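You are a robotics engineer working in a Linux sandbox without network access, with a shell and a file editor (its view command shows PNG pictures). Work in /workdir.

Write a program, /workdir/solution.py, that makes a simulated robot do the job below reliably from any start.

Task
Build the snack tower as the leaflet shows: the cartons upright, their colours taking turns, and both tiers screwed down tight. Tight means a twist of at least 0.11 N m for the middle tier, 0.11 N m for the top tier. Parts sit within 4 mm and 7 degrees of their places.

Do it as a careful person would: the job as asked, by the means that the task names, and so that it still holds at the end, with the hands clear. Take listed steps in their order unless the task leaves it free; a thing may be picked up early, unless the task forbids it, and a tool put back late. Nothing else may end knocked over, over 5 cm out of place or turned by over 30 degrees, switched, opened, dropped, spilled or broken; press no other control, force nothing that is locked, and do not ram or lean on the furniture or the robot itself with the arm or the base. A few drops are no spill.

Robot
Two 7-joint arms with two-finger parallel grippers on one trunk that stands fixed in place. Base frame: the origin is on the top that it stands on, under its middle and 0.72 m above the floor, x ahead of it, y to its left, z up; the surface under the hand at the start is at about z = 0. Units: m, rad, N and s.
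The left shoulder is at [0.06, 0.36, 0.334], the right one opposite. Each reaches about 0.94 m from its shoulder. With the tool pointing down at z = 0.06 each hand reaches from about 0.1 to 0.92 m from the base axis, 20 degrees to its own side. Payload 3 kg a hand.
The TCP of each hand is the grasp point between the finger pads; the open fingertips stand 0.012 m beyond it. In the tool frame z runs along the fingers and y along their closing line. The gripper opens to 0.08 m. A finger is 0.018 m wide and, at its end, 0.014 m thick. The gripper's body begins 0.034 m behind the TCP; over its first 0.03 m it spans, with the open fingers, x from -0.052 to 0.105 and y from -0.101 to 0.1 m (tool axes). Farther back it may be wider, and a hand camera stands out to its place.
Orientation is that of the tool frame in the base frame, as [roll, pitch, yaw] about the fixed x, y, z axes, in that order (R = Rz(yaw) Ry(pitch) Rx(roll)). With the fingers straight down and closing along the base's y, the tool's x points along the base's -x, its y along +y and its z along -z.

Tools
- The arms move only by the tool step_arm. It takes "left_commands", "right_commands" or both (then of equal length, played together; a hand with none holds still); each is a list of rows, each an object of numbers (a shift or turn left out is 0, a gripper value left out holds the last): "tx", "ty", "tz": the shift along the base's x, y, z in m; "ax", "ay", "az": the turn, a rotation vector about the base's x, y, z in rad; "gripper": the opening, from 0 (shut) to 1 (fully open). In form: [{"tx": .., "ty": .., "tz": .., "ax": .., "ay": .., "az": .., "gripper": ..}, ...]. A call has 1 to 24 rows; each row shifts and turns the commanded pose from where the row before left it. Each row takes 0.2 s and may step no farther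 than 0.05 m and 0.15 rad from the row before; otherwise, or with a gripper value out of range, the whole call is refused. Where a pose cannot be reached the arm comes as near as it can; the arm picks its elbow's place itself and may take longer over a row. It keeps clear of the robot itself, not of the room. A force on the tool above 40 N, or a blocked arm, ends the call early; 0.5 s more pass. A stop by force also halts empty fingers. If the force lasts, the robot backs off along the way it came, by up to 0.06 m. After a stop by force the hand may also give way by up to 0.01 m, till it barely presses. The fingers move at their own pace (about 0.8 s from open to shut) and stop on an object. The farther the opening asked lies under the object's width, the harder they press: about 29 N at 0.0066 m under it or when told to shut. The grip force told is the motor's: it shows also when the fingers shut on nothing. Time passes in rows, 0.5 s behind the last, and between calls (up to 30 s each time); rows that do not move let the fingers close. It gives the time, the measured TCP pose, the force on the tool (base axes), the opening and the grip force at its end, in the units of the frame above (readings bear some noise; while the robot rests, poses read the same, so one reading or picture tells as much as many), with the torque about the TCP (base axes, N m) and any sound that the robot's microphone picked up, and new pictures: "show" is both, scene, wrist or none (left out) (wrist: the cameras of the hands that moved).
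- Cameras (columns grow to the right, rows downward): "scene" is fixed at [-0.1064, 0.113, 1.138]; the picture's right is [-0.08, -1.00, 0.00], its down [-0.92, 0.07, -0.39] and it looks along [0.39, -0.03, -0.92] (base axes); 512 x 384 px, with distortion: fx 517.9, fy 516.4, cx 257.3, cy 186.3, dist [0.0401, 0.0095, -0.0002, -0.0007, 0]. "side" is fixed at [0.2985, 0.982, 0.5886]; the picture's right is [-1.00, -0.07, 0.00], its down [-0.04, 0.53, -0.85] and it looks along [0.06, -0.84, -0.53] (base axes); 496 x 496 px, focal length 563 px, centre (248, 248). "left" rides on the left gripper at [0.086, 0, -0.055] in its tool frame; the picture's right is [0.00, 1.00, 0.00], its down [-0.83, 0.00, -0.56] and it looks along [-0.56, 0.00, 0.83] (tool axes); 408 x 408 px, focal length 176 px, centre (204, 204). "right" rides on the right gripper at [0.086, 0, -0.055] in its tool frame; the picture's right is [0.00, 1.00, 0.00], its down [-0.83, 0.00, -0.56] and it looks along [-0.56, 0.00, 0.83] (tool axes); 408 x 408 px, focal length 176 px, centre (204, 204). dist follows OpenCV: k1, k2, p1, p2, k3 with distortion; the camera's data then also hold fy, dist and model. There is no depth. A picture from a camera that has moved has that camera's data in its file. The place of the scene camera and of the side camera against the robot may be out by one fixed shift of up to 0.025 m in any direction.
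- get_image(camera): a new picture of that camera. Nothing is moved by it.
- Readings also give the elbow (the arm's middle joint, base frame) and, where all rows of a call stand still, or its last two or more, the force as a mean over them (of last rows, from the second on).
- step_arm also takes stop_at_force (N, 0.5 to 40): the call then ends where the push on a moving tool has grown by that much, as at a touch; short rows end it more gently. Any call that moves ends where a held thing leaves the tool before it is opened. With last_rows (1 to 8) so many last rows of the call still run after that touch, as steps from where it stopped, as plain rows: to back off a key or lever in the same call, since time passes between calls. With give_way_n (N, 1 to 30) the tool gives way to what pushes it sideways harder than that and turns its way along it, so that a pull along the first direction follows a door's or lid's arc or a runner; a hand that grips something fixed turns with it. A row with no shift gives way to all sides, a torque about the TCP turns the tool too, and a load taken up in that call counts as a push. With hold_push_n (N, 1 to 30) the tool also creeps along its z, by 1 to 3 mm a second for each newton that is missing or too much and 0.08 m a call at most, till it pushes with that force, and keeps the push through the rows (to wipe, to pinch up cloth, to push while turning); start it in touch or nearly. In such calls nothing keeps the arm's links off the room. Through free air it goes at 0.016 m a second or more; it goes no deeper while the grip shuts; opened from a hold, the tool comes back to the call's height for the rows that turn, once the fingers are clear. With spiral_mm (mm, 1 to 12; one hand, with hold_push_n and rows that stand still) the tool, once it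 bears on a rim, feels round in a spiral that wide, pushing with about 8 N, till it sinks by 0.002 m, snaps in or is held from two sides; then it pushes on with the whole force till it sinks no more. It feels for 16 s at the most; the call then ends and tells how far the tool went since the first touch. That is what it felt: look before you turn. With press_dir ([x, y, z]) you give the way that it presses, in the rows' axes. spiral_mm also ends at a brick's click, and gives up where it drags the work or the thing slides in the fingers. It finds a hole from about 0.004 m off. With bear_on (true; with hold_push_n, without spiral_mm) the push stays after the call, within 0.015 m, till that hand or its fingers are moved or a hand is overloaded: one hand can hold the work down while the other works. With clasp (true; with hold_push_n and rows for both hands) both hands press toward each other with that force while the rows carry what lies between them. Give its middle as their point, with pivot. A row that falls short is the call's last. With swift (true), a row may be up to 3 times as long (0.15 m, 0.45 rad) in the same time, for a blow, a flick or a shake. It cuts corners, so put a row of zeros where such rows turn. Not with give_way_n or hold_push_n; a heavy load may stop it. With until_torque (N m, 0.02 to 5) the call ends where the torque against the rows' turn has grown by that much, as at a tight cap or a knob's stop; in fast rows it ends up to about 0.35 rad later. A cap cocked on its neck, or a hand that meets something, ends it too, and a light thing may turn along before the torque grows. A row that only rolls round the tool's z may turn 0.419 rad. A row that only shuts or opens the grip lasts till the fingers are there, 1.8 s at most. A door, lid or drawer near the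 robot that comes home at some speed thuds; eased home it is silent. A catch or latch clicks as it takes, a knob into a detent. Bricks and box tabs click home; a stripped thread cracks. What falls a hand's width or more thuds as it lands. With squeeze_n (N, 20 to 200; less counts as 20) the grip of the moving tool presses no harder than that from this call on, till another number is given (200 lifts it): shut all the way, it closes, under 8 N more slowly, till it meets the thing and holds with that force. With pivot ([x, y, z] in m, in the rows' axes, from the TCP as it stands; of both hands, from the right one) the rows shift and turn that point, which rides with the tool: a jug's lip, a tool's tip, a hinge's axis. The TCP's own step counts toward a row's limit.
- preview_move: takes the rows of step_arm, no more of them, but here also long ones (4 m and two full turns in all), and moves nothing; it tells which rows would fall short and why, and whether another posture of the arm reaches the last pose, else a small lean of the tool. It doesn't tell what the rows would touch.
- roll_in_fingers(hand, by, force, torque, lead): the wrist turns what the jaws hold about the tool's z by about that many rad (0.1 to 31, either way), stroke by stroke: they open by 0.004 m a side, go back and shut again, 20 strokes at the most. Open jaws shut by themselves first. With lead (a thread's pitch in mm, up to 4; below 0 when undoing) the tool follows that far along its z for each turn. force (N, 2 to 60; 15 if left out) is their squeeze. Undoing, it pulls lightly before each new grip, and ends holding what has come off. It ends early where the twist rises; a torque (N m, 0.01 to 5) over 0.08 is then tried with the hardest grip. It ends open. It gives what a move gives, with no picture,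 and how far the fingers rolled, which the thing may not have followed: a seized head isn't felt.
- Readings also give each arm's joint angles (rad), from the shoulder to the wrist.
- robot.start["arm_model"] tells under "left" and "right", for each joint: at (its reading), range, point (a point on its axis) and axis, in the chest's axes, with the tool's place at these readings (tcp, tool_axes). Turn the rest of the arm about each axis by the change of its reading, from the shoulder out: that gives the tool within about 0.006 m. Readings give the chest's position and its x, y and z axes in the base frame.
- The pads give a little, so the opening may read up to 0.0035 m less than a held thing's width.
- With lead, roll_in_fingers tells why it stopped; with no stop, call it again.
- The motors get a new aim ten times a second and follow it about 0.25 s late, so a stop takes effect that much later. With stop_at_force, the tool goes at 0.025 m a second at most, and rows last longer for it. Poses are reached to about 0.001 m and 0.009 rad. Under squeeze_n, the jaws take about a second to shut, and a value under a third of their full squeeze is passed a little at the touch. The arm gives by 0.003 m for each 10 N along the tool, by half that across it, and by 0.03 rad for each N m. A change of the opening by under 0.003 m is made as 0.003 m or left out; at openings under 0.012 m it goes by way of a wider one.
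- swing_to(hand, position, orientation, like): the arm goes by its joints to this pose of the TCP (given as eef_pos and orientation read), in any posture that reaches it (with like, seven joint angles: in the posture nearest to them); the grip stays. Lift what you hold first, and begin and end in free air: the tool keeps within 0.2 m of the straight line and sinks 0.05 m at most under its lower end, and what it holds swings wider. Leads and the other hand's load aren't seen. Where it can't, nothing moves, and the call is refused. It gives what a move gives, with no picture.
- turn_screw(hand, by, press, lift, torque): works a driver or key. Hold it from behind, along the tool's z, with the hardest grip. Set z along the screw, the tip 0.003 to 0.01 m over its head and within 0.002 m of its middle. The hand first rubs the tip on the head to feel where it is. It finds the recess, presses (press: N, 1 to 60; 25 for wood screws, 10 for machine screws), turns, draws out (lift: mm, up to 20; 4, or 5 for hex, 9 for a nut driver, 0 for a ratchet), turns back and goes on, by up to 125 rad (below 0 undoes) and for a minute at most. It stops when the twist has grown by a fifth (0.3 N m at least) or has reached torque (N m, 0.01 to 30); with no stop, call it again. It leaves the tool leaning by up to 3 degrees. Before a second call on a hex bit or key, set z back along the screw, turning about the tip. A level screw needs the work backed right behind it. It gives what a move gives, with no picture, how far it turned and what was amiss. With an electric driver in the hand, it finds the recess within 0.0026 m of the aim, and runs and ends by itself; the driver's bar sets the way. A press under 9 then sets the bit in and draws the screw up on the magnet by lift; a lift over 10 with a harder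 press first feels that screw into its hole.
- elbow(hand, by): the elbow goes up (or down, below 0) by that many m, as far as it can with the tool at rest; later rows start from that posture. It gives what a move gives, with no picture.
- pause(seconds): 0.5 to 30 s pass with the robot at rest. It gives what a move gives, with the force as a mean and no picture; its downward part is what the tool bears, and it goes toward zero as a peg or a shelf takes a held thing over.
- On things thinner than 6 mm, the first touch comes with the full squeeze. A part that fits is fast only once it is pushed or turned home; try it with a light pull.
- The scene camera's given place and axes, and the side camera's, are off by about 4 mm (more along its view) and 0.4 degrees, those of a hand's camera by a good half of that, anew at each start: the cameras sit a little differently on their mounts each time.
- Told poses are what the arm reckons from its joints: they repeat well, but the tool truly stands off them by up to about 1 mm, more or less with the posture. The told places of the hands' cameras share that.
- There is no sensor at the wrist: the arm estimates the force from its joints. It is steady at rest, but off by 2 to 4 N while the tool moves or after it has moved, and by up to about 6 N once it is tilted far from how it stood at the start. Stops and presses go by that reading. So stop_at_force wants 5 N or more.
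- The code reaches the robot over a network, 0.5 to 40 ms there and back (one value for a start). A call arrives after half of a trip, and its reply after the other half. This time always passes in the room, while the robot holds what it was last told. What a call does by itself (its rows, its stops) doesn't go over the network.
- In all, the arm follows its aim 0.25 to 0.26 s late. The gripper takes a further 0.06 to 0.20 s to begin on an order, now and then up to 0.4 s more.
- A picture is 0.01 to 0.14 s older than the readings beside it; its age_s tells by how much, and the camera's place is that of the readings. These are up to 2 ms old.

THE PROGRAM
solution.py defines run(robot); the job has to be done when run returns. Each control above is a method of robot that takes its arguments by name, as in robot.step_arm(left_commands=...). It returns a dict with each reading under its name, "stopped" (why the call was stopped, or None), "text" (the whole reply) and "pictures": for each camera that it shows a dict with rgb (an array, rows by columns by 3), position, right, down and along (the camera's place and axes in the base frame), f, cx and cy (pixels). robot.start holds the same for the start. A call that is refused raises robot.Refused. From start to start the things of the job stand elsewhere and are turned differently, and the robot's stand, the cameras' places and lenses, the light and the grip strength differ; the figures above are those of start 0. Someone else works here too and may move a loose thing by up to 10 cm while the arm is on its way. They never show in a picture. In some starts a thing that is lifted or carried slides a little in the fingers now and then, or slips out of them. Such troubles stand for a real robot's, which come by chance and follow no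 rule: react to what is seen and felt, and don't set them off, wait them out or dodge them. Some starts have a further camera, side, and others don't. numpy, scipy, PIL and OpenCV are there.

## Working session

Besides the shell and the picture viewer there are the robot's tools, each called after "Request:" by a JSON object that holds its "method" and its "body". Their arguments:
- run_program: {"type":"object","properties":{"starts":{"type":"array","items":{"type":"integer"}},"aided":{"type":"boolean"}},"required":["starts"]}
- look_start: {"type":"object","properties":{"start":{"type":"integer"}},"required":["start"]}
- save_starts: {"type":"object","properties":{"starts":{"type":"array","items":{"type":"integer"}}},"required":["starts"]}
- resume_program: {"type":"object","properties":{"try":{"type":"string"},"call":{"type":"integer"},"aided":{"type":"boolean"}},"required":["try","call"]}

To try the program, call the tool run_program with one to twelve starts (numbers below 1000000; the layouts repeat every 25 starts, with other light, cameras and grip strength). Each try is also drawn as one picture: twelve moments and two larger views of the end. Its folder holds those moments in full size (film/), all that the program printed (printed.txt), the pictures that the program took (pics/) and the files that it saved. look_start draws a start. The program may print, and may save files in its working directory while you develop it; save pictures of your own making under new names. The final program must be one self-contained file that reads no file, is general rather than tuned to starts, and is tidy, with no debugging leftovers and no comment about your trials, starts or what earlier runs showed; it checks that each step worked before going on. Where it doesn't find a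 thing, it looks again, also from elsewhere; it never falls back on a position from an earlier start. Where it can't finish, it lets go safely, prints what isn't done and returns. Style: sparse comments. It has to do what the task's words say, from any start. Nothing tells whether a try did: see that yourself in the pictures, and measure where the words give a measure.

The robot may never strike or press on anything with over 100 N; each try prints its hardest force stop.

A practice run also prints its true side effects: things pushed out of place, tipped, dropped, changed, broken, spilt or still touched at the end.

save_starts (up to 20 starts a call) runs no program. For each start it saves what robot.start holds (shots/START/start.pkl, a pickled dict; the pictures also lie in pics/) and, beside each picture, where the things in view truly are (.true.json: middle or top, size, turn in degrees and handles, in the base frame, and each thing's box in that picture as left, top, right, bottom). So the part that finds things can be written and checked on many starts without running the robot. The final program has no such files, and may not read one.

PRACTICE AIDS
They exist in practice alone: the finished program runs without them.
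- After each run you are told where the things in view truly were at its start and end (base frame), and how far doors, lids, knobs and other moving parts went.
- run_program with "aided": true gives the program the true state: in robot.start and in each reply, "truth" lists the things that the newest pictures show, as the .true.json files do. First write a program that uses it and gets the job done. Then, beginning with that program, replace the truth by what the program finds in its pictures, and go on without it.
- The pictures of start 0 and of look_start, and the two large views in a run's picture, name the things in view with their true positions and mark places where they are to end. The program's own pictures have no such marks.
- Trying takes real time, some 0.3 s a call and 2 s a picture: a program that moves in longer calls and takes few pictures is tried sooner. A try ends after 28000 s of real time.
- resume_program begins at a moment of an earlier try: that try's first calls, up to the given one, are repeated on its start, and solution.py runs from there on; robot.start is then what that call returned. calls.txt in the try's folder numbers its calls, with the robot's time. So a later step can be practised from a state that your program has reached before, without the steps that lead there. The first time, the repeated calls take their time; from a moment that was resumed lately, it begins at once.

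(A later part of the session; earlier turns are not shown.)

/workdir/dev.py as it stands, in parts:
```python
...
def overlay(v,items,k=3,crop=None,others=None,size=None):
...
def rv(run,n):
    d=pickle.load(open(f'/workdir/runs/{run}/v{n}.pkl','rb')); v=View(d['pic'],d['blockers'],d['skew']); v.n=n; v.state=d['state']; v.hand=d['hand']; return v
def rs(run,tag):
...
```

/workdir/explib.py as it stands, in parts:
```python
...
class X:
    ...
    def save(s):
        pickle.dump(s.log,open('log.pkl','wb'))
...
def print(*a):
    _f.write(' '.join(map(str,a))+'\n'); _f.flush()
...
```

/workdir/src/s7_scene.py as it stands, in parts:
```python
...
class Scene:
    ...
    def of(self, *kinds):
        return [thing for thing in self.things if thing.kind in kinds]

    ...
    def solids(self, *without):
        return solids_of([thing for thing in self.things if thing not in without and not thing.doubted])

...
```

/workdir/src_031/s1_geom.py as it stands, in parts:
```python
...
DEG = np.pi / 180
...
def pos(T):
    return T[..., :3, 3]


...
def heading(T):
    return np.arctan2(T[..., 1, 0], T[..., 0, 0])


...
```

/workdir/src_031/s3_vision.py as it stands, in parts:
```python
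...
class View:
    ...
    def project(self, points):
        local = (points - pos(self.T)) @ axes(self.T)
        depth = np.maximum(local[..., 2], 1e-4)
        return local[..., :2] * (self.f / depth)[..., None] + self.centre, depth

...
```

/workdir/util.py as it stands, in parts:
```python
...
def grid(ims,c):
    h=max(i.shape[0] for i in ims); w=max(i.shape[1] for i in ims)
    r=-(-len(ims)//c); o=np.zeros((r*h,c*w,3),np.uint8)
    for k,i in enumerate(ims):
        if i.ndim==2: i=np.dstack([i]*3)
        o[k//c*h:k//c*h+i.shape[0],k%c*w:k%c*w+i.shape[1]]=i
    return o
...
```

```bash
cd /workdir && sed -n '144,161p;387,440p' runs/031_start149/out.txt | cut -c1-190 | grep -v " swin " ; tail -12 runs/031_start149/out.txt | cut -c1-200
```

```text
  look v50 0.1s hold q0.81 (0.7 0.1 0.5|0.0 -0.7 -0.0) err(0.9 0.3 -1.0) tilt 82.4/83;
 PUT seat teal[0.202 0.157 0.114] lean 82 -> [ 0.309 -0.012  0.064] lean 0 left cost 1.2 w48 tilt 79 [0.0s]
   REFUSED [ 1.77  0.21 -1.04  2.47 -1.3   0.36 -1.23] it found no way there; nothing moved
  look v51 0.1s hold q0.87 (1.0 0.1 0.4|-0.2 -0.6 0.1) err(1.4 1.2 0.6) tilt 5.8/6; base q0.71 d(0.0 0.0 0.0|0.0 0.0 0.0) err(1.1 0.9 0.0) tilt 0.0/0;
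   146 225.9 step l n21 by(-28.0 -40.9 -88.2|2.7 5.2 -1.5) e(19.2 27.7 62.7|-1.5 -3.2 0.9) F[-1.0, 3.1, -1.3] Tz -0.67 z192.7 w47.0 STOP  row 9 (left hand): the force on the tool changed by 
   147 227.0 step l n3 by(8.8 13.2 25.5|-1.2 -1.9 0.6) e(0.2 1.3 -1.2|0.4 0.3 0.1) F[-2.8, 1.0, -3.5] Tz -0.7 z217.0 w47.0 
SETBACK stopped in row 9 (left hand): the force on the tool changed by as much as was asked; the commanded pose now lies on the row's line, as far along as the tool got
  look v52 0.8s hold q0.89 (0.3 0.0 0.3|-0.3 -3.8 0.6) err(1.4 0.7 -1.0) tilt 86.2/87; DOUBT top[ 0.44 -0.16  0.01] DOUBT yellow[0.3  0.18 0.04]
  look v53 0.1s hold q0.82 (0.3 0.3 0.4|-0.5 -3.8 0.3) err(0.6 0.2 -1.1) tilt 86.1/86;
MOVE aside pink[0.208 0.348 0.008] lean 90 -> [0.38  0.272 0.017] lean 90 left cost 5.7 w38 tilt 10/10 [1.2s] real 1159
   357 575.4 step l n1 g44.0 e(0.1 0.0 -0.1|0.1 0.1 -0.0) F[-0.4, 0.4, -3.2] Tz 0.07 z121.1 w44.3 
  look v108 0.1s pink q0.79 d(0.2 -0.9 0.4|-0.6 -0.6 0.2) err(0.8 0.1 -0.6) tilt 89.9/90;
   359 579.4 step l n17 by(-12.4 1.9 -83.7|9.1 6.9 -1.3) e(0.6 -0.4 0.2|-0.1 0.0 -0.2) F[0.8, 0.5, -1.5] Tz 0.25 z37.6 w44.3 
  look v109 0.1s pink q0.79 d(0.0 0.0 0.0|0.0 0.0 0.0) err(82.8 29.1 -0.6) tilt 89.9/90; DOUBT pink[0.21 0.35 0.01]
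SETBACK things are not where they were
  look v110 0.1s DOUBT pink[0.21 0.35 0.01]
  look v111 0.1s DOUBT pink[0.21 0.35 0.01]
  look v112 0.0s DOUBT pink[0.21 0.35 0.01]
 FOUND [0.3s] missing {'pink': 1}
  look v113 0.1s DOUBT pink[0.21 0.35 0.01]
 FOUND [0.5s] missing {'pink': 1}
  look v114 0.1s DOUBT pink[0.21 0.35 0.01]
 FOUND [0.4s] missing {'pink': 1}
  look v115 0.1s DOUBT pink[0.21 0.35 0.01]
 FOUND [0.5s] missing {'pink': 1}
  look v116 0.0s DOUBT pink[0.21 0.35 0.01]
 FOUND [0.8s] missing {'pink': 1}
  look v117 0.1s DOUBT pink[0.21 0.35 0.01]
 FOUND [1.0s] missing {'pink': 1}
  look v118 0.1s DOUBT pink[0.21 0.35 0.01]
 FOUND [1.0s] missing {'pink': 1}
  look v119 0.1s
  look v120 0.1s
  look v121 0.2s
 FOUND [0.2s] missing {'pink': 1}
  look v122 0.1s
 FOUND [0.2s] missing {'pink': 1}
  look v123 0.1s
 FOUND [0.3s] missing {'pink': 1}
  look v124 0.1s
 FOUND [0.3s] missing {'pink': 1}
 FOUND [1.1s] missing {'pink': 1}
   532 929.4 swin l dq 0.03 e(0.3 0.5 0.0) q[ 0.4  0.3  0.2  2.2  0.2  0.6 -1.1] z179.2 w44.3 
   533 932.5 swin l dq 0.22 e(0.0 0.3 -0.1) q[ 0.7  0.  -0.3  2.4  0.1  1.  -2.9] z198.9 w44.3 
  look v173 0.1s
 FOUND [1.1s] missing {'pink': 1}
   535 935.4 swin l dq 0.04 e(-0.4 0.1 0.0) q[ 0.7  0.4  0.1  2.  -0.2  0.7 -3.1] z200.8 w44.3 
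   536 937.0 swin l dq 0.04 e(0.6 -0.1 0.9) q[ 0.8  0.9  0.5  1.6 -0.5  0.2 -3.2] z136.8 w44.3 
  look v174 0.1s
 FOUND [1.3s] missing {'pink': 1}
   538 941.4 swin l dq 0.01 e(0.2 0.3 0.4) q[ 0.4 -0.4 -0.   2.4  0.   1.2 -2.5] z384.2 w44.3 
   539 943.2 swin l dq 0.01 e(-0.1 0.3 0.1) q[-0.  -0.7  0.   1.9  0.   1.6 -1.8] z685.9 w44.3 
END ['base', 'middle', 'teal', 'teal', 'teal', 'red', 'red', 'red', 'pink', 'yellow', 'yellow', 'hoop'] real 1777 cpu 95
```

```bash
cd /workdir && export OMP_NUM_THREADS=1 && cat > a1.py <<'E'
from dev import *
ims=[]
for n in (108,109,110,111,113,115):
    v=rv('031_start149',n); im=overlay(v,[],2); p=v.project(np.array([[.125,.318,.01]]))[0][0]*2
    cv2.circle(im,tuple(p.astype(int)),5,(0,255,0),1); ims.append(cv2.resize(im,(520,520),interpolation=cv2.INTER_AREA))
    print([ (t['centre'],t.get('yaw'),t.get('tilt')) for t in v.state['truth'] if 'pink' in t['name']])
save('a',grid(ims,3))
E
python a1.py
```

```text
[([0.207, 0.347, 0.009], -63.0, 90), ([0.387, 0.063, 0.146], -42.0, 0)]
[([0.125, 0.318, 0.009], -63.0, 90), ([0.387, 0.063, 0.146], -42.0, 0)]
[([0.125, 0.318, 0.009], -63.0, 90), ([0.387, 0.063, 0.146], -42.0, 0)]
[([0.125, 0.318, 0.009], -63.0, 90), ([0.387, 0.063, 0.146], -42.0, 0)]
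[([0.125, 0.318, 0.009], -63.0, 90), ([0.387, 0.063, 0.146], -42.0, 0)]
[([0.125, 0.318, 0.009], -63.0, 90), ([0.387, 0.063, 0.146], -42.0, 0)]
```

View /workdir/v/a.png

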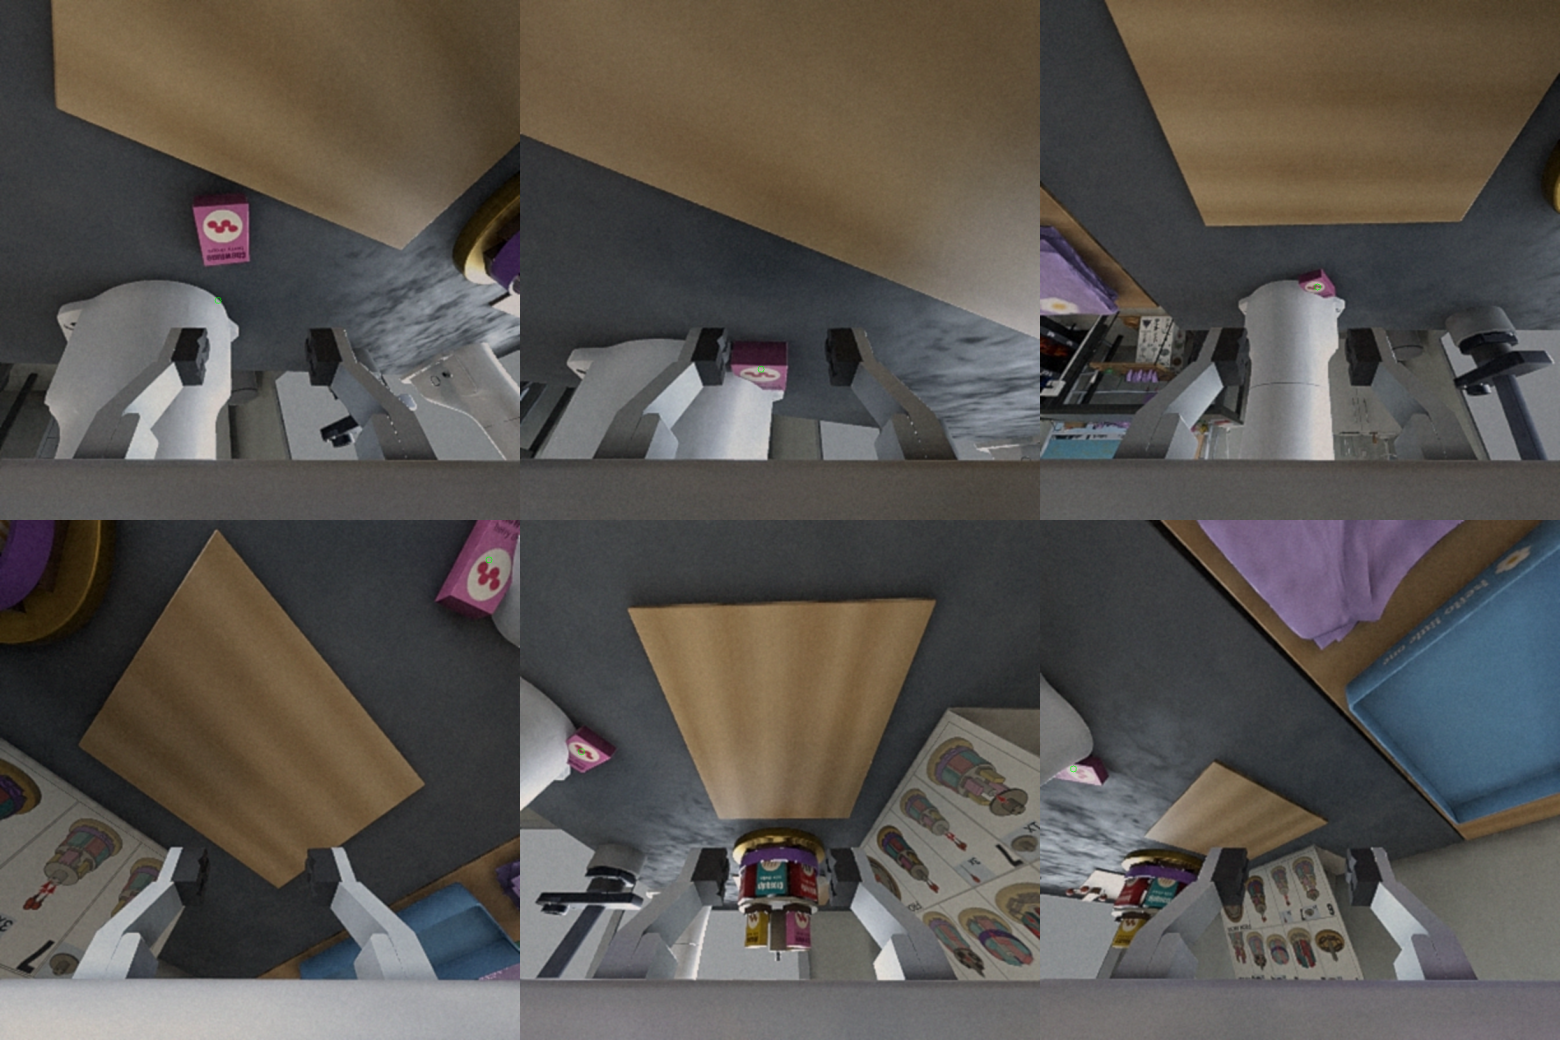

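```bash
cd /workdir && cat src/s4_find.py | sed -n 1,300p
```

```text
# ---------------------------------------------------------------- finding things

CELL = 0.003
GRID_X, GRID_Y = np.arange(0.0, 0.72, CELL), np.arange(-0.78, 0.80, CELL)
LEVEL = spread_of((0.02, 0.02, 0.0004), (0.003, 0.003, 0.4))
NEARLY_LEVEL = spread_of((0.02, 0.02, 0.003), (0.04, 0.04, 0.4))
HUES = {'red': (-10, 14, 0.42), 'pink': (-55, -10, 0.25), 'teal': (130, 197, 0.27), 'yellow': (36, 60, 0.56),
        'orange': (4, 26, 0.56), 'purple': (250, 296, 0.3)}


class Thing:
    def __init__(self, kind, T, quality=1.0, views=()):
        self.kind, self.shape, self.T, self.quality = kind, SHAPES[kind], T, quality
        self.views, self.doubted, self.seated, self.tight = list(views), False, False, kind not in TIERS
        self.right_way_up, self.turned, self.times_set_aside, self.false_alarms = 0.0, 0.0, 0, 0

    @property
    def solids(self):
        return moved(self.shape.solids, self.T)


def solids_of(things):
    return join(*[thing.solids for thing in things])


def edge_count(view, thing, others):
    return len(open_edges(view, thing.shape, thing.T, others, len(thing.shape.edges))['p'])


def quality_at(shape, T, view, others):
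    return fit_pose(shape, T, [view], others, (4, 2), weight=spread_of(0.001, 0.03))[1]


def blocked(eye, points, solids, share=0.99):
    enter, leave = ray_spans(eye, points - eye, solids)
    return ((enter < leave) & (leave > 0) & (enter < share)).any(1)


def hidden(view, points, solids):
    return blocked(pos(view.T), points, join(solids, view.blockers))


def best_views(views, point, count, solids=join()):
    """The views that show a point largest."""
    sizes = []
    for view in views:
        pixel, depth = view.project(point[None])
        sizes.append(1 / depth[0] if view.shows(pixel)[0] and not hidden(view, point[None], solids)[0] else 0)
    sizes = np.array(sizes) / [norm(pos(view.T) - point) for view in views]
    return [views[k] for k in np.argsort(-sizes)[:count] if sizes[k] > 0]


def cover(view, solids):
    """A mask of the pixels that solids take up."""
    mask = np.zeros(view.rgb.shape[:2], np.uint8)
    n = sphere_points(40)
    for s in solids:
        corner = np.sign(n) if not s['round'] else np.c_[unit(n[:, :2]), np.sign(n[:, 2])]
        pixels, depth = view.project(apply(s['T'], corner * s['half'] + n * s['grow'] * 1.06))
        if (depth > 0.02).sum() > 3:
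            cv2.fillConvexPoly(mask, cv2.convexHull(np.round(pixels[depth > 0.02]).astype(np.int32)), 1)
    return mask > 0


def unblocked(view):
    mask = ~cover(view, view.blockers)
    mask[BODY_ROW:] = False
    return mask


def on_plane(view, image, z, xs=GRID_X, ys=GRID_Y):
    """A picture laid on a level plane; zero where it doesn't reach."""
    K = np.array([[view.f, 0, view.centre[0]], [0, view.f, view.centre[1]], [0, 0, 1]])
    plane = np.stack([(0, ys[1] - ys[0], 0), (xs[1] - xs[0], 0, 0), (xs[0], ys[0], z) - pos(view.T)], 1)
    flat = cv2.warpPerspective(image, K @ axes(view.T).T @ plane, (len(ys), len(xs)),
                               flags=cv2.INTER_LINEAR | cv2.WARP_INVERSE_MAP)
    x, y = xs[:, None] - view.T[0, 3], ys - view.T[1, 3]
    flat[(x * x + y * y > 0.42 ** 2) | (x * view.T[0, 2] + y * view.T[1, 2] < (view.T[2, 3] - z) * view.T[2, 2])] = 0
    return flat


def outline_matches(kind, views, others, height, yaws, owners=(0,), count=3, least=(0, -1)):
    """Level poses at which the upper edges of some of a shape's solids show up best."""
    shape = SHAPES[kind]
    e = shape.edges[np.isin(shape.edges['owner'], owners) & ((shape.edges['a'] + shape.edges['b'])[:, 2] > 0.9)]
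    e = e[dot(e['a'], e['p']) > 0] if kind == 'hoop' else e
    e = e[::max(1, len(e) // 48)]
    ways = around(16)[:, :2, 0]
    steps, seen = np.zeros((8, len(GRID_X), len(GRID_Y)), np.float32), 0.7
    for view in views:
        tone = np.log(view.rgb + 10) @ np.float32(TONES[shape.solids['paint'][owners[0]]])
        valid = np.float32(unblocked(view) & ~cover(view, others))
        tone, valid = cv2.split(on_plane(view, np.dstack([tone, valid]), height + e['p'][0, 2]))
        valid = cv2.erode(np.float32(valid > 0.99), np.ones((3, 3)))
        slope = [cv2.Sobel(tone, cv2.CV_32F, 1 - k, k) * valid / 3 for k in (1, 0)]
        steps += np.clip(-np.tensordot(np.float32(ways[:8]), slope, 1), -1, 1)
        seen = seen + valid
    pad = int(shape.radius / CELL) + 2
    steps = np.pad(np.concatenate([steps, -steps]) / seen, ((0, 0), (pad, pad), (pad, pad)))
    scores = np.zeros((len(yaws), len(GRID_X), len(GRID_Y)), np.float32)
    for score, yaw in zip(scores, yaws):
        cells = np.round(apply(rz(yaw), e['p']) / CELL).astype(int) + pad
        for (i, j, _), k in zip(cells, (apply(rz(yaw), e['a'] + e['b'])[:, :2] @ ways.T).argmax(1)):
            score += steps[k, i:i + len(GRID_X), j:j + len(GRID_Y)]
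    scores[:, (GRID_X < least[0])[:, None] | (GRID_Y < least[1])], poses = -1e9, []
    for _ in range(count):
        k, i, j = np.unravel_index(scores.argmax(), scores.shape)
        poses.append(at(GRID_X[i], GRID_Y[j], height) @ rz(yaws[k]))
        scores[:, max(i - 5, 0):i + 6, max(j - 5, 0):j + 6] = -1e9
    return poses


def best_fit(kind, poses, views, others, windows=(4, 2.5, 1.5), weight=LOOSE, count=5):
    things = []
    for T in poses:
        near = views if SHAPES[kind].radius > 0.15 else best_views(views, pos(T), count)
        things.append(Thing(kind, *fit_pose(SHAPES[kind], T, near, others, windows, weight=weight), near))
    return max(things, key=lambda thing: thing.quality)


def mean_tone(views, paint, points, apart_from=join()):
    total, count = 0.0, 1e-6
    for view in views:
        pixels = view.project(points)[0]
        valid = view.shows(pixels) & (lookup(np.float32(cover(view, apart_from)), pixels) == 0)
        total = total + np.log(lookup(view.rgb, pixels) + 10) @ TONES[paint] * valid
        count = count + valid
    return total / count + np.zeros(points.shape[:-1])


def with_best_heading(thing):
    """The pose turned so that the pockets, holes or bow lie where the views show them."""
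    if thing.kind == 'hoop':
        paint, wall = 'purple', thing.solids[:-1]
        marks = np.stack(mesh(np.linspace(-0.024, 0.024, 13), [-0.086, -0.091], [0.011, 0.016]), 1)
    else:
        paint, wall, e = 'brown', join(), thing.shape.edges
        e = e[(thing.shape.solids['paint'][e['owner']] == paint) & ((e['a'] + e['b'])[:, 2] > 0.9)]
        marks = e['p'] - 0.001 * (e['a'] + e['b'])
    poses = thing.T @ around(180)
    scores = mean_tone(thing.views, paint, apply(poses, marks), wall).mean(1)
    return thing.T if thing.kind == 'hoop' and scores.max() < 0.6 else poses[scores.argmax()]


def fit_round(kind, T, views, others, weight):
    thing = Thing(kind, T, views=best_views(views, pos(T), 5))
    for windows in ((4, 2.5), (2.5, 1.5, 1.5)):
        thing = best_fit(kind, [with_best_heading(thing)], views, others, windows, weight)
    return thing


def standing(solids):
    return solids[solids['T'][:, 2, 3] > 0.6 * BOARD]


def find_round(kind, views, others):
    found = []
    for T in outline_matches(kind, views, standing(others), 0 if kind == 'base' else BOARD, [0], range(24 if kind == 'hoop' else 1)):
        found.append(fit_round(kind, T, views, others, LEVEL if kind == 'base' else NEARLY_LEVEL))
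        if found[-1].quality > 0.6:
            break
    return max(found, key=lambda thing: thing.quality)


def find_straight(kind, views, others):
    if kind == 'holder':
        poses = outline_matches(kind, views, standing(others), BOARD, np.arange(-30, 31, 2) * DEG, (1, 2, 3), 8)
        return best_fit(kind, poses, views, others, weight=LEVEL)
    if kind == 'side table':
        poses = outline_matches(kind, views, others, 0, [0], least=(0.25, 0.45))
    else:
        poses = outline_matches(kind, views, others, 0, np.arange(-21, 22, 1.5) * DEG)
    return best_fit(kind, poses, views, others, (9, 5, 2.5), LEVEL)


def paint_masks(view, strictness=1.0):
    hue, saturation, value = cv2.split(cv2.cvtColor(view.rgb, cv2.COLOR_RGB2HSV))
    vivid = value * saturation > 20 * strictness ** 2
    return {paint: vivid & ((hue - low) % 360 < high - low) & (saturation > least * strictness)
            for paint, (low, high, least) in HUES.items()}


def filled(mask, outline=lambda contour: contour):
    mask = cv2.morphologyEx(np.uint8(mask), cv2.MORPH_CLOSE, np.ones((5, 5)))
    for contour in cv2.findContours(mask, cv2.RETR_EXTERNAL, cv2.CHAIN_APPROX_SIMPLE)[0]:
        cv2.fillPoly(mask, [outline(contour)], 1)
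    return mask


def paint_volume(paint, views, others, height):
    """On a grid over the table: positive where all views show this paint, negative where one looks through."""
    heights = np.arange(0, height, CELL)
    images, rough = [], 0
    for view in views:
        masks, new = paint_masks(view), ~cover(view, grown(others[others['paint'] == paint], 0.002))
        own, faint = filled(masks[paint] & new), filled(paint_masks(view, 0.68)[paint] & new, cv2.convexHull)
        unsure = faint | np.any(list(masks.values()), 0) | cover(view, others[others['paint'] == 'beige'])
        unsure = cv2.morphologyEx(unsure, cv2.MORPH_CLOSE, np.ones((9, 9))) | cv2.dilate(own, np.ones((5, 5)))
        images.append(np.float32(np.dstack([own, (1 - own) * (1 - 0.9 * unsure)]) * unblocked(view)[..., None]))
        rough = rough + np.array([on_plane(view, images[-1], z, GRID_X[::2], GRID_Y[::2]) for z in heights[3::3]])
    likely = np.argwhere((rough[..., 0] > 1.5) & (rough[..., 0] > 2 * rough[..., 1]))[:, 1:] * 2
    if not len(likely):
        return np.zeros((1, 1, 1), np.float32), np.zeros(3)
    low, high = np.maximum(likely.min(0) - 16, 0), likely.max(0) + 16
    xs, ys = GRID_X[low[0]:high[0]], GRID_Y[low[1]:high[1]]
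    votes = np.stack([sum(on_plane(view, image, z, xs, ys) for view, image in zip(views, images)) for z in heights], 2)
    volume = np.maximum((votes[..., 0] - 3 * votes[..., 1] - 0.7) / (votes.sum(-1) + 1), -0.6)
    return volume, np.array([xs[0], ys[0], 0])


def in_volume(volume, corner, points):
    cells = np.round((points - corner) / CELL).astype(int)
    inside = ((cells >= 0) & (cells < volume.shape)).all(-1)
    return np.where(inside, volume[tuple(np.moveaxis(cells * inside[..., None], -1, 0))], -0.6)


def carve(volume, corner, solids):
    cells = np.argwhere(volume > -0.3)
    points = cells * CELL + corner
    for k in range(len(solids)):
        inside = norm(nearest_in(solids[k:k + 1], points) - points) <= solids['grow'][k] + 1e-9
        volume[tuple(cells[inside].T)] = -0.3


def carton_guesses(size, volume, corner, seed, count=4):
    """Poses near a seed at which a box takes in most of the paint."""
    poses = np.array([rz(yaw) @ ry(tip) @ rz(roll) for tip in np.arange(0, 91, 15) * DEG
                      for yaw in np.linspace(0, 2 * np.pi, int(23 * np.sin(tip)) + 1, endpoint=False)
                      for roll in np.arange(0, 180, 15) * DEG if tip < 1.5 or yaw < 3.1])
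    grid = np.stack(mesh([-0.4, 0, 0.4], [-0.33, 0.33], [-0.44, -0.15, 0.15, 0.44]), 1) * size
    moves = np.vstack([np.zeros(3), np.eye(3), -np.eye(3)])
    centres = np.tile(seed, (len(poses), 1))
    first = np.stack(mesh([-0.22, 0, 0.22], [0], np.linspace(-0.36, 0.36, 5)), 1) * size
    for shifts, keep in ((first, 500), (moves * 0.005, 300), (moves * 0.004, 200), (moves * 0.003, 100), (moves * 0.002, 100)):
        tried = centres[:, None] + apply(poses, shifts)
        scores = in_volume(volume, corner, tried[:, :, None] + apply(poses, grid)[:, None]).mean(2)
        rise = np.abs(poses[:, None, 2, :3])
        scores += 0.06 * (rise.max(2) > 0.99) - np.clip(5 * np.abs(tried[..., 2] - rise @ size / 2 - 0.004), 0.02, 0.08)
        order = np.argsort(-scores.max(1))[:keep]
        poses, centres = poses[order], tried[order, scores[order].argmax(1)]
    guesses = []
    for T, score in zip(placed(poses, centres), scores.max(1)[order]):
        if score > 0 and all(np.abs(np.diag(axes(T).T @ axes(G))).min() < 0.93 or norm(pos(T) - pos(G)) > 0.012
                             for G in guesses[:count]):
            guesses.append(T)
    return guesses[:count]


def lollipop_guesses(head, views, leans, count=3):
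    """Poses with the stick along the brightest lines that leave a head."""
    yaw, tip = mesh(np.arange(0, 360, 3) * DEG, leans)
    poses = at(*head) @ rz(yaw) @ ry(tip)
    sticks = apply(poses, -np.linspace(0.026, STICK - 0.004, 8)[:, None] * UP)
    scores = -9.0 * (sticks[:, -1, 2] < -0.005)
    for view in best_views(views, head, 5):
        aside = 0.0045 * unit(cross(poses[:, None, :3, 2], sticks - pos(view.T)))
        left, middle, right = mean_tone([view], 'white', np.stack([sticks - aside, sticks, sticks + aside]))
        scores += np.clip(middle - np.maximum(left, right), 0, 1).mean(1)
    guesses = []
    for _ in range(count):
        guesses.append(poses[scores.argmax()])
        scores[poses[:, :3, 2] @ guesses[-1][:3, 2] > 0.95] = -1
    return guesses


def fit_lollipop(head, views, others, seats):
    """A lollipop with its head near a point: that rests on something, or else the stick stands in a hole or on the ground."""
    leans = np.array([40, 55, 63, 70, 76, 82, 89, 96, 104]) * DEG
    thing = best_fit('lollipop', lollipop_guesses(head, views, leans), views, others, (5, 3, 2))
    below, above = clearance(moved(thing.shape.solids[:1], raised(thing.T, np.array([-0.006, 0.007]))), others)
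    if below > 0.001 and 0.027 < thing.T[2, 3]:
        leans = np.arccos(np.minimum((thing.T[2, 3] - np.linspace(0, 0.012, 5)) / STICK, 1))
        thing = best_fit('lollipop', lollipop_guesses(pos(thing.T), views, leans), views, others, (5, 3, 2))
        thing.quality *= 0.9 if pos(thing.T @ at(z=-STICK))[2] < 0.016 else 0.6
    thing.quality *= 1 if above > -0.002 else 0.6
    seated = [best_fit('lollipop', [T], views, others, (7, 4, 2), spread_of(0.003, 0.04))
              for T in seats if norm(pos(T) - head) < 0.02]
    return max([thing] + seated, key=lambda thing: thing.quality)


def find_painted(kind, wanted, views, others, height, seats):
    """Up to so many cartons or lollipops of a kind, apart from those among the other solids."""
    volume, corner = paint_volume('orange' if kind == 'lollipop' else kind, views, others, height)
    carve(volume, corner, others[others['paint'] != 'brown'])
    found = []
    for _ in range(wanted + 5):
        smooth = ndimage.uniform_filter(volume, 4 if kind == 'lollipop' else 6, mode='constant')
        if smooth.max() < 0.05 or sum(thing.quality > 0.55 for thing in found) >= wanted:
            break
        seed = np.array(np.unravel_index(smooth.argmax(), smooth.shape)) * CELL + corner - CELL / 2
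        taken, known, thing = ball(seed, 0.018), join(others, solids_of(found)), None
        if kind == 'lollipop':
            thing = fit_lollipop(seed, views, known, seats)
        elif guesses := carton_guesses(CARTONS[kind], volume, corner, seed):
            thing = best_fit(kind, guesses, views, known, (5, 3, 2))
        if thing:
            core = thing.shape.solids[0]
            inside = in_volume(volume, corner, apply(thing.T, sphere_points(60) * (0.9 * core['half'] + 0.5 * core['grow'])))
```

```bash
cd /workdir && cat src/s8_robot.py; sed -n 1,75p src/s3_vision.py
```

```text
# ---------------------------------------------------------------- driving the robot

class Setback(Exception):
    """A step went otherwise than planned; the job goes on from what is seen next."""


class Refusal(Setback):
    """A move could not be made."""


class Arms:
    def __init__(self, robot):
        self.robot, self.reading = robot, dict(robot.start)
        self.bias = {hand: np.zeros(6) for hand in HANDS}
        self.skew = {hand: np.eye(4) for hand in HANDS}

    def call(self, name, **arguments):
        try:
            reply = getattr(self.robot, name)(**arguments)
        except self.robot.Refused as refusal:
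            raise Refusal(f'{name} was refused: {refusal}') from None
        self.reading.update(reply)
        return reply.get('stopped')

    def play(self, hand, rows, **options):
        return self.call('step_arm', **{f'{hand}_commands': rows}, **options)

    def q(self, hand):
        return np.array(self.reading[f'{hand}_joint angles'])

    def width(self, hand):
        return self.reading[f'{hand}_width']

    def told(self, hand):
        roll, pitch, yaw = self.reading[f'{hand}_orientation']
        return at(*self.reading[f'{hand}_eef_pos']) @ rz(yaw) @ ry(pitch) @ rx(roll)

    def tool(self, hand):
        """The tool's pose as its camera's data have it."""
        return nudged(self.told(hand), self.bias[hand])

    def picture(self, hand):
        self.call('get_image', camera=hand)
        picture, other = self.reading['pictures'][hand], OTHER[hand]
        blockers = join(moved(grown(hand_solids(self.width(hand))[:6], 0.002), self.tool(hand)), *FOOT.values(),
                        arm_solids(other, self.q(other)[None], hand_solids(self.width(other)))[0])
        view = View(picture, blockers, self.skew[hand])
        self.bias[hand] = offset(view.tool, self.told(hand))
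        return picture, view

    def step(self, goals, shift, spin=0.1, **options):
        """Straight moves of one hand or both in rows of at most that size; tells why they stopped, if they did."""
        ways = {hand: offset(goal, self.tool(hand)) for hand, goal in goals.items()}
        count = max(int(max(norm(way[:3]) / shift, norm(way[3:]) / spin)) + 1 for way in ways.values())
        for left in range(count, 0, -24):
            rows = {f'{hand}_commands': [row(way / count)] * min(left, 24) for hand, way in ways.items()}
            if stopped := self.call('step_arm', **rows, **options):
                return stopped
        return None

    def feel(self, hand, start, goal, force=6.0):
        """Gets onto the line between two poses and creeps along it till its end or a touch; gives the way left."""
        way, direction = offset(goal, self.tool(hand)), unit(pos(goal - start))
        along = np.r_[direction * (way[:3] @ direction), 0, 0, 0]
        count = int(np.clip(norm(along) / 0.0028 + 1, 1, 22))
        rows = [row((way - along) / 2)] * 2 + [row(along / count)] * count
        self.play(hand, rows, stop_at_force=force)
        return pos(goal - self.tool(hand)) @ direction

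    def grip(self, hand, width, squeeze=20):
        if width == 0 or abs(width - self.width(hand)) > 0.001:
            self.play(hand, [{'gripper': float(np.clip(width / 0.08, 0, 1))}], squeeze_n=squeeze)

    def swing(self, hand, q, start=None):
        """Goes to a posture by the joints, in pieces that stay near a straight line and that the robot accepts."""
        start = self.q(hand) if start is None else start
        if np.abs(q - self.q(hand)).max() < 0.004:
            return None
        path = pos(tool_at(hand, np.linspace(start, q, 13)))
        bulge, sag = norm(path - np.linspace(path[0], path[-1], 13)).max(), path[::12, 2].min() - path[:, 2].min()
        if bulge < 0.15 and sag < 0.035:
            with contextlib.suppress(Refusal):
                return self.swing_at_once(hand, q)
        if np.abs(q - start).max() < 0.25:
            return self.arrive(hand, tool_at(hand, q), self.step({hand: tool_at(hand, q)}, 0.012))
        self.swing(hand, (start + q) / 2, start)
        return self.swing(hand, q, (start + q) / 2)

    def swing_at_once(self, hand, q):
        T = nudged(tool_at(hand, q), -self.bias[hand])
        angles = np.array([np.arctan2(T[2, 1], T[2, 2]), -np.arcsin(np.clip(T[2, 0], -1, 1)), heading(T)])
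        stopped = self.call('swing_to', hand=hand, position=pos(T).tolist(), orientation=angles.tolist(), like=q.tolist())
        self.arrive(hand, tool_at(hand, q), stopped)

    def arrive(self, hand, T, stopped):
        if stopped:
            raise Setback(stopped)
        if norm(pos(T - self.tool(hand))) > 0.01:
            raise Refusal('a swing fell short')


def row(step):
    return dict(zip(('tx', 'ty', 'tz', 'ax', 'ay', 'az'), map(float, step)))


# ---------------------------------------------------------------- measuring in pictures

# Weights on log red, green and blue whose sum is higher on a paint than beside it.
TONES = {'red': (2.4, -2.0, -0.4), 'teal': (-2.4, 1.6, 0.8), 'pink': (1.2, -3.6, 2.4), 'yellow': (0, 2.6, -2.4),
         'purple': (0, -3.0, 3.0), 'orange': (3.2, -2.4, -0.8), 'brown': (0, -3.0, 0), 'beige': (-0.4, 0, 3.6),
         'white': (0, 0, 2.6), 'wood': (4.0, 0, -3.0), 'paper': (1.5, 1.5, 0), 'plain': (0, 0, 0)}
BODY_ROW = 342
MOUNT = at(0.0856, 0, -0.0546) @ ry(-34.22 * DEG) @ rz(np.pi / 2)


def lookup(image, pixels):
    flat = pixels.reshape(-1, 2).astype(np.float32)
    padded = np.resize(flat, (-(-len(flat) // 512), 512, 2))
    values = cv2.remap(image, padded, None, cv2.INTER_LINEAR, borderMode=cv2.BORDER_CONSTANT)
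    return values.reshape((-1,) + image.shape[2:])[:len(flat)].reshape(pixels.shape[:-1] + image.shape[2:])


class View:
    """A hand camera's picture, with what of the robot stood in its way."""

    def __init__(self, picture, blockers, skew=np.eye(4)):
        rgb = np.asarray(picture['rgb'], np.float32)
        pale = (np.ptp(rgb, axis=2) < 0.16 * rgb.max(2)) & (rgb.max(2) < 245)
        cast = rgb[pale].mean(0) if pale.sum() > 300 else np.ones(3, np.float32)
        self.rgb = rgb * np.clip(cast.mean() / cast, 0.95, 1.05)
        told = at(*picture['position'])
        told[:3, :3] = Rotation.from_matrix(np.array([picture[k] for k in ('right', 'down', 'along')]).T).as_matrix()
        self.T, self.tool = told @ skew, told @ inv(MOUNT)
        self.f, self.centre = picture['f'], np.array([picture['cx'], picture['cy']]) - 0.5
        self.blockers, self.last_row = blockers, BODY_ROW

    def project(self, points):
        local = (points - pos(self.T)) @ axes(self.T)
        depth = np.maximum(local[..., 2], 1e-4)
        return local[..., :2] * (self.f / depth)[..., None] + self.centre, depth

    def shows(self, pixels, margin=3):
        return ((pixels > margin) & (pixels < np.array([self.rgb.shape[1] - 1, self.last_row]) - margin)).all(-1)


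def open_edges(view, shape, T, others, most=160):
    """The edge samples of a posed shape that a view shows."""
    e, R, eye = shape.edges, axes(T).T, pos(view.T)
    p = apply(T, e['p'])
    facing_a, facing_b = dot(e['a'] @ R, unit(p - eye)), dot(e['b'] @ R, unit(p - eye))
    inner = (facing_a < -0.12) & (facing_b < -0.12)
    index = np.flatnonzero((inner | (facing_a * facing_b <= 0)) & view.shows(view.project(p)[0]))
    index = index[np.linspace(0, len(index) - 1, min(len(index), most)).astype(int)]
    e, p, inner = e[index], p[index], inner[index]
    tangent = e['tangent'] @ R
    ray = p - eye - tangent * dot(p - eye, tangent)[:, None]
    normal = unit(cross(tangent, ray))
    normal[dot(normal, (e['a'] + e['b']) @ R) < 0] *= -1
    k = np.minimum(e['radius'] / np.maximum(norm(ray), 1e-6), 1)[:, None]
    normal = normal * np.sqrt(1 - k * k) - k * unit(ray)
    p = p + normal * e['radius'][:, None]
    pixel, depth = view.project(p)

    sight = unit(pos(T) - eye)
    others = join(others, view.blockers)
    others = others[norm(cross(pos(others['T']) - eye, sight)) < norm(others['half']) + others['grow'] + shape.radius]
    solids = join(moved(shape.solids, T), others)
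    enter, leave = ray_spans(eye, p + normal * 0.0002 - eye, solids)
    hit = (enter < leave) & (leave > 0)
    hit[np.arange(len(e)), e['owner']] = False
    paint = shape.solids['paint'][e['owner']]
    behind = np.where(hit, enter, 9).argmin(1)
    alike = hit.any(1) & (solids['paint'][behind] == paint)
    clear = ~(hit & (enter < 1 - 0.002 / depth[:, None])).any(1) & view.shows(pixel) & (k[:, 0] < 0.9)
    flat = (normal @ axes(view.T))[:, :2]
    found = dict(index=index, p=p, normal=normal, pixel=pixel, across=unit(flat), paint=paint, rim=~inner,
                 plain=inner | alike | (paint == 'plain'), gain=view.f / depth / np.maximum(norm(flat), 1e-6))
    return {name: value[clear] for name, value in found.items()}
```

```bash
cd /workdir && export OMP_NUM_THREADS=1 && sed -n '733,790p' runs/031_start140/out.txt | cut -c1-175 | grep -v "step . n1 g"; grep -n "MOVE aside lollipop\[ 0.208 -0.332  0.011\] lean 82" -A14 runs/031_start140/out.txt | cut -c1-175
```

```text
MOVE roll lollipop[ 0.234 -0.295  0.018] lean 82 -> [ 0.205 -0.288  0.018] lean 82 left cost 5.0 w0 tilt 30/30 [1.1s] real 2111
   673 1074.0 swin r dq 0.02 e(-0.1 -0.1 0.0) q[0.  0.2 0.2 2.3 0.8 2.  1.3] z308.9 w80.1 
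   674 1076.8 swin r dq 0.01 e(0.6 0.5 -0.0) q[-0.  -0.6  0.   1.8  0.   1.6  0.3] z685.5 w80.1 
   675 1081.1 swin l dq 0.02 e(0.0 -0.2 -0.2) q[1.2 0.5 0.1 2.  0.9 0.2 1.8] z147.2 w30.8 
  look v183 0.1s lollipop q0.70 d(0.5 0.6 1.1|-0.2 0.0 -0.2) err(0.5 0.3 -0.4) tilt 81.5/82;
   678 1087.4 step l n18 by(0.4 1.1 -88.5|1.7 -0.2 0.1) e(-0.5 0.8 0.9|0.2 0.0 -0.1) F[-2.3, 2.0, 2.0] Tz -0.1 z59.5 w0.0 
  look v184 0.1s lollipop q0.70 d(-0.3 -0.7 -0.1|0.7 -0.1 0.1) err(0.2 -0.3 -0.1) tilt 82.1/82;
   680 1089.8 step l n9 by(-1.5 -8.9 -14.3|-0.2 -0.1 0.3) e(-0.5 0.1 -0.1|-0.2 0.1 0.2) F[-1.1, 2.4, 4.1] Tz -0.07 z45.1 w0.0 
   681 1091.7 step l n5 by(0.5 -0.1 -5.9|0.2 -0.1 -0.2) e(1.3 -1.2 4.1|0.4 0.0 -0.3) F[-0.2, 2.5, 3.0] Tz -0.01 z43.3 w0.0 STOP  row 5 (left hand): the force on the tool chang
   682 1094.8 step l n13 by(-29.2 6.9 -1.5|0.0 0.0 0.0) e(-0.7 0.8 1.3|-0.4 -0.0 0.2) F[-2.0, -0.4, 7.6] Tz -0.19 z43.1 w0.0 
   683 1095.8 step l n2 by(0.0 0.0 6.0|0.0 0.0 0.0) e(-0.6 0.5 -1.7|0.1 -0.0 -0.1) F[-0.5, 1.2, 1.1] Tz -0.26 z47.4 w0.0 
   685 1097.4 step l n2 by(1.8 7.3 13.0|0.0 0.0 0.0) e(1.1 0.2 0.2|0.0 0.0 0.0) F[-0.6, 1.0, 2.7] Tz -0.2 z60.5 w0.0 
   686 1101.7 step l n18 by(-1.7 -0.5 86.6|-0.8 -1.0 1.0) e(-0.6 0.7 -12.2|0.2 0.0 -0.4) F[-0.5, -1.1, 2.0] Tz -0.31 z134.9 w0.0 
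  STRAIGHT hop
SETBACK a swing fell short
   687 1103.1 swin l dq 0.03 e(0.8 0.2 0.3) q[0.8 0.3 0.5 2.4 0.8 0.1 1.9] z134.5 w0.0 
   688 1106.1 swin l dq 0.02 e(-0.3 0.1 0.2) q[0.9 0.2 0.4 2.4 0.6 0.4 0.2] z171.2 w0.0 
   689 1108.8 swin l dq 0.01 e(0.3 -0.2 0.1) q[ 1.   0.4  0.3  1.9  0.2  0.7 -1.2] z207.7 w0.0 
  look v185 0.1s DOUBT lollipop[ 0.22 -0.29  0.02]
   691 1112.4 swin l dq 0.04 e(0.0 -0.2 0.4) q[ 0.7  0.7  0.6  1.6 -0.4  0.8 -3.3] z170.3 w0.0 
  look v186 0.1s DOUBT lollipop[ 0.22 -0.29  0.02]
   693 1115.1 swin l dq 0.01 e(-0.1 0.3 -0.2) q[ 0.8  0.2  0.4  2.4 -0.   0.4 -2. ] z171.1 w0.0 
   694 1117.9 swin l dq 0.02 e(-0.0 -0.1 0.1) q[ 1.1  0.2  0.2  2.3  0.1  0.4 -0.4] z188.0 w0.0 
  look v187 0.1s
 FOUND [0.0s] missing {}
MOVE aside lollipop[ 0.22  -0.292  0.019] lean 82 -> [ 0.43  -0.209  0.022] lean 82 left cost 5.4 w4 tilt 0/0 [1.1s] real 2182
   696 1120.5 swin l dq 0.01 e(0.0 -0.1 -0.5) q[ 1.   0.5  0.2  1.9 -0.2  0.7 -0.3] z126.3 w0.0 
  look v188 0.2s lollipop q0.45 d(0.4 3.2 -1.3|-0.7 0.1 4.9) err(-7.4 3.5 -1.7) tilt 81.4/82;
   699 1126.4 step l n21 by(-45.3 -22.2 -90.5|-0.0 0.4 4.8) e(-0.8 -1.0 0.6|0.2 -0.0 0.2) F[-0.6, 1.4, 1.5] Tz -0.12 z36.4 w10.1 
  look v189 0.1s lollipop q0.46 d(1.9 2.3 1.2|0.9 0.0 2.3) err(-6.5 5.9 -0.1) tilt 82.3/82;
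SETBACK things are not where they were
MOVE aside lollipop[ 0.222 -0.286  0.019] lean 82 -> [ 0.43  -0.209  0.022] lean 82 left cost 5.0 w4 tilt 20/20 [0.9s] real 2198
   701 1128.7 swin l dq 0.01 e(-0.1 0.0 0.2) q[ 1.1  0.5  0.2  2.2 -0.2  0.2 -0.1] z129.0 w10.1 
  look v190 0.1s lollipop q0.45 d(-1.6 -1.1 -0.3|-0.6 0.0 -1.4) err(-7.5 4.8 -0.7) tilt 81.8/82;
   704 1133.9 step l n19 by(0.0 -1.1 -90.4|0.4 0.6 -1.5) e(0.4 -0.7 -0.7|-0.2 -0.2 0.1) F[-1.6, 3.4, 4.1] Tz 0.01 z37.5 w10.1 
  look v191 0.1s lollipop q0.44 d(-1.1 -0.0 -0.6|-0.0 -0.0 -1.1) err(-8.1 4.7 -1.3) tilt 81.7/82;
   706 1136.3 step l n8 by(-0.2 -4.7 -14.1|0.1 0.2 -1.2) e(-0.5 1.3 4.5|-0.1 0.0 -0.2) F[-2.1, -0.4, 4.6] Tz -0.09 z27.9 w10.1 STOP  row 8 (left hand): the force on the tool c
   707 1137.9 step l n4 by(0.5 -1.3 -4.5|0.1 -0.0 0.2) e(0.0 1.2 4.0|0.4 -0.1 0.3) F[-1.8, 1.3, 6.1] Tz -0.27 z27.4 w12.9 STOP  row 4 (left hand): the force on the tool change
   709 1139.5 step l n2 by(-0.4 5.0 14.1|0.0 0.0 0.0) e(0.6 0.7 -1.5|0.1 0.1 0.1) F[-2.2, 1.7, 1.0] Tz -0.29 z40.3 w12.9 
   710 1140.6 swin l dq 0.03 e(0.5 0.3 0.3) q[ 1.1  0.5  0.2  2.2 -0.2  0.2 -0. ] z128.6 w12.9 
SETBACK the fingers met something
   711 1143.2 swin l dq 0.02 e(0.3 -0.0 -0.1) q[ 1.   0.4  0.3  1.9  0.2  0.7 -1.3] z206.6 w12.9 
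  look v192 0.1s DOUBT lollipop[ 0.22 -0.29  0.02]
   713 1146.0 swin l dq 0.16 e(0.2 -0.1 -0.2) q[1.1 0.  0.1 2.5 0.3 0.6 0.2] z182.7 w12.9 
   714 1149.0 swin l dq 0.02 e(-0.1 0.4 -0.4) q[ 1.6  0.1 -0.3  2.4  0.4  0.6  1.8] z168.7 w12.9 
  look v193 0.1s DOUBT lollipop[ 0.22 -0.29  0.02]
   716 1156.9 swin l dq 0.02 e(-0.1 0.1 -0.3) q[ 0.5  0.4  0.6  2.1 -0.3  0.6 -3.4] z168.4 w12.9 
   717 1158.4 swin l dq 0.03 e(-0.2 0.2 -0.1) q[ 0.7  0.7  0.6  1.7 -0.4  0.7 -3.3] z168.6 w12.9 
  look v194 0.1s DOUBT lollipop[ 0.22 -0.29  0.02]
 FOUND [0.3s] lollipop[ 0.18 -0.27  0.01] q0.79 missing {}
MOVE seat lollipop[ 0.185 -0.268  0.01 ] lean 82 -> [0.318 0.101 0.266] lean 0 left cost 5.3 w21 tilt 10/92 [0.7s] real 2260
   719 1161.6 swin l dq 0.04 e(0.2 -0.1 -0.5) q[ 0.7  0.3  0.5  2.2 -0.1  0.5 -2.2] z142.5 w12.9 
   REFUSED [ 1.1   0.51  0.26  1.97  0.03  0.58 -1.01] it found no way there; nothing moved
900:MOVE aside lollipop[ 0.208 -0.332  0.011] lean 82 -> [ 0.403 -0.201  0.022] lean 82 left cost 7.4 w4 tilt 30/30 [1.4s] real 2523
901-   815 1303.2 swin r dq 0.01 e(-0.6 -0.3 0.5) q[ 0.  -0.4 -0.   2.3 -0.   1.2 -0.5] z384.5 w51.8 
902-   816 1304.9 swin r dq 0.01 e(-0.1 0.1 0.1) q[ 0.  -0.6 -0.   1.8 -0.   1.6 -0.5] z686.1 w51.8 
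903-   817 1307.8 swin l dq 0.05 e(0.1 -0.2 -0.3) q[0.5 0.  0.2 1.8 0.2 1.1 0.2] z468.9 w26.0 
904-   818 1310.6 swin l dq 0.02 e(0.1 -0.3 -0.2) q[1.  0.7 0.3 1.6 0.5 0.6 1.7] z133.2 w26.0 
905-   819 1311.7 step l n1 g38.8 e(0.4 0.4 -0.2|-0.2 0.0 0.1) F[-0.2, -0.6, 3.0] Tz -0.19 z133.0 w38.9 
906-  look v215 0.1s lollipop q0.89 d(0.3 -0.2 0.4|-0.4 -0.1 -0.0) err(-0.3 0.4 0.8) tilt 82.8/82;
907-   821 1316.0 step l n18 by(-0.3 -0.3 -89.1|0.5 -0.0 -0.0) e(-0.3 0.0 -0.6|0.1 -0.0 -0.1) F[-2.7, 0.2, 1.9] Tz 0.04 z43.3 w38.9 
908-  look v216 0.1s lollipop q0.90 d(0.1 -0.1 0.1|-0.1 -0.0 -0.0) err(-0.2 0.3 0.9) tilt 82.9/82;
909-   823 1319.0 step l n13 by(-9.9 -11.1 -25.6|-0.0 0.0 -0.0) e(2.7 2.6 7.6|0.0 -0.0 0.1) F[-2.6, 1.3, 1.7] Tz -0.07 z25.3 w38.9 STOP  row 12 (left hand): the force on the t
910-   824 1320.5 step l n6 by(-2.7 -2.6 -7.6|-0.0 0.0 -0.1) e(2.9 2.4 6.8|0.1 0.1 0.1) F[-3.2, 0.0, 2.2] Tz -0.08 z24.5 w38.9 STOP  row 5 (left hand): the force on the tool c
911-   825 1321.7 step l n3 by(10.1 11.1 26.0|0.0 0.0 0.0) e(-0.1 0.4 -1.3|-0.1 -0.1 0.1) F[-1.6, -1.0, 2.1] Tz -0.24 z49.2 w38.9 
912-   826 1322.6 swin l dq 0.03 e(-0.1 -0.0 -0.1) q[1.  0.7 0.3 1.6 0.5 0.6 1.7] z133.0 w38.9 
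913-SETBACK the fingers met something
914-   827 1324.3 swin l dq 0.02 e(0.6 -0.3 0.5) q[0.9 0.5 0.4 2.1 0.6 0.5 1.5] z132.8 w38.9 
```

```bash
cd /workdir && export OMP_NUM_THREADS=1 && cat > a1.py <<'E'
from dev import *
r='031_start140'; ims=[]
for n in (166,169,188,215,216,218):
    v=rv(r,n); sc=rs(r,n)
    ims.append(overlay(v,[(t.shape,t.T) for t in sc.things if t.kind in('lollipop','holder','parts board')],3,others=sc.solids(),size=612))
    print(n,[(t['name'][:12],t['centre'],t.get('yaw')) for t in v.state['truth'] if 'board' in t['name'] or 'hold' in t['name']],[(pos(t.T),heading(t.T)/DEG) for t in sc.of('parts board','holder')])
save('a',grid(ims,3))
E
python a1.py
```

```text
166 [] [(array([ 0.2598, -0.2912,  0.0071]), np.float64(-0.07547023571506653)), (array([ 0.3702, -0.2047, -0.0007]), np.float64(-0.19538530615241428))]
169 [] [(array([ 0.2598, -0.2912,  0.0071]), np.float64(-0.07547023571506653)), (array([ 0.3702, -0.2047, -0.0007]), np.float64(-0.19538530615241428))]
188 [] [(array([ 0.2598, -0.2912,  0.0071]), np.float64(-0.07547023571506653)), (array([ 0.3702, -0.2047, -0.0007]), np.float64(-0.19538530615241428))]
215 [] [(array([ 0.2598, -0.2912,  0.0071]), np.float64(-0.07547023571506653)), (array([ 0.3702, -0.2047, -0.0007]), np.float64(-0.19538530615241428))]
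216 [] [(array([ 0.2598, -0.2912,  0.0071]), np.float64(-0.07547023571506653)), (array([ 0.3702, -0.2047, -0.0007]), np.float64(-0.19538530615241428))]
218 [] [(array([ 0.2598, -0.2912,  0.0071]), np.float64(-0.07547023571506653)), (array([ 0.3702, -0.2047, -0.0007]), np.float64(-0.19538530615241428))]
```

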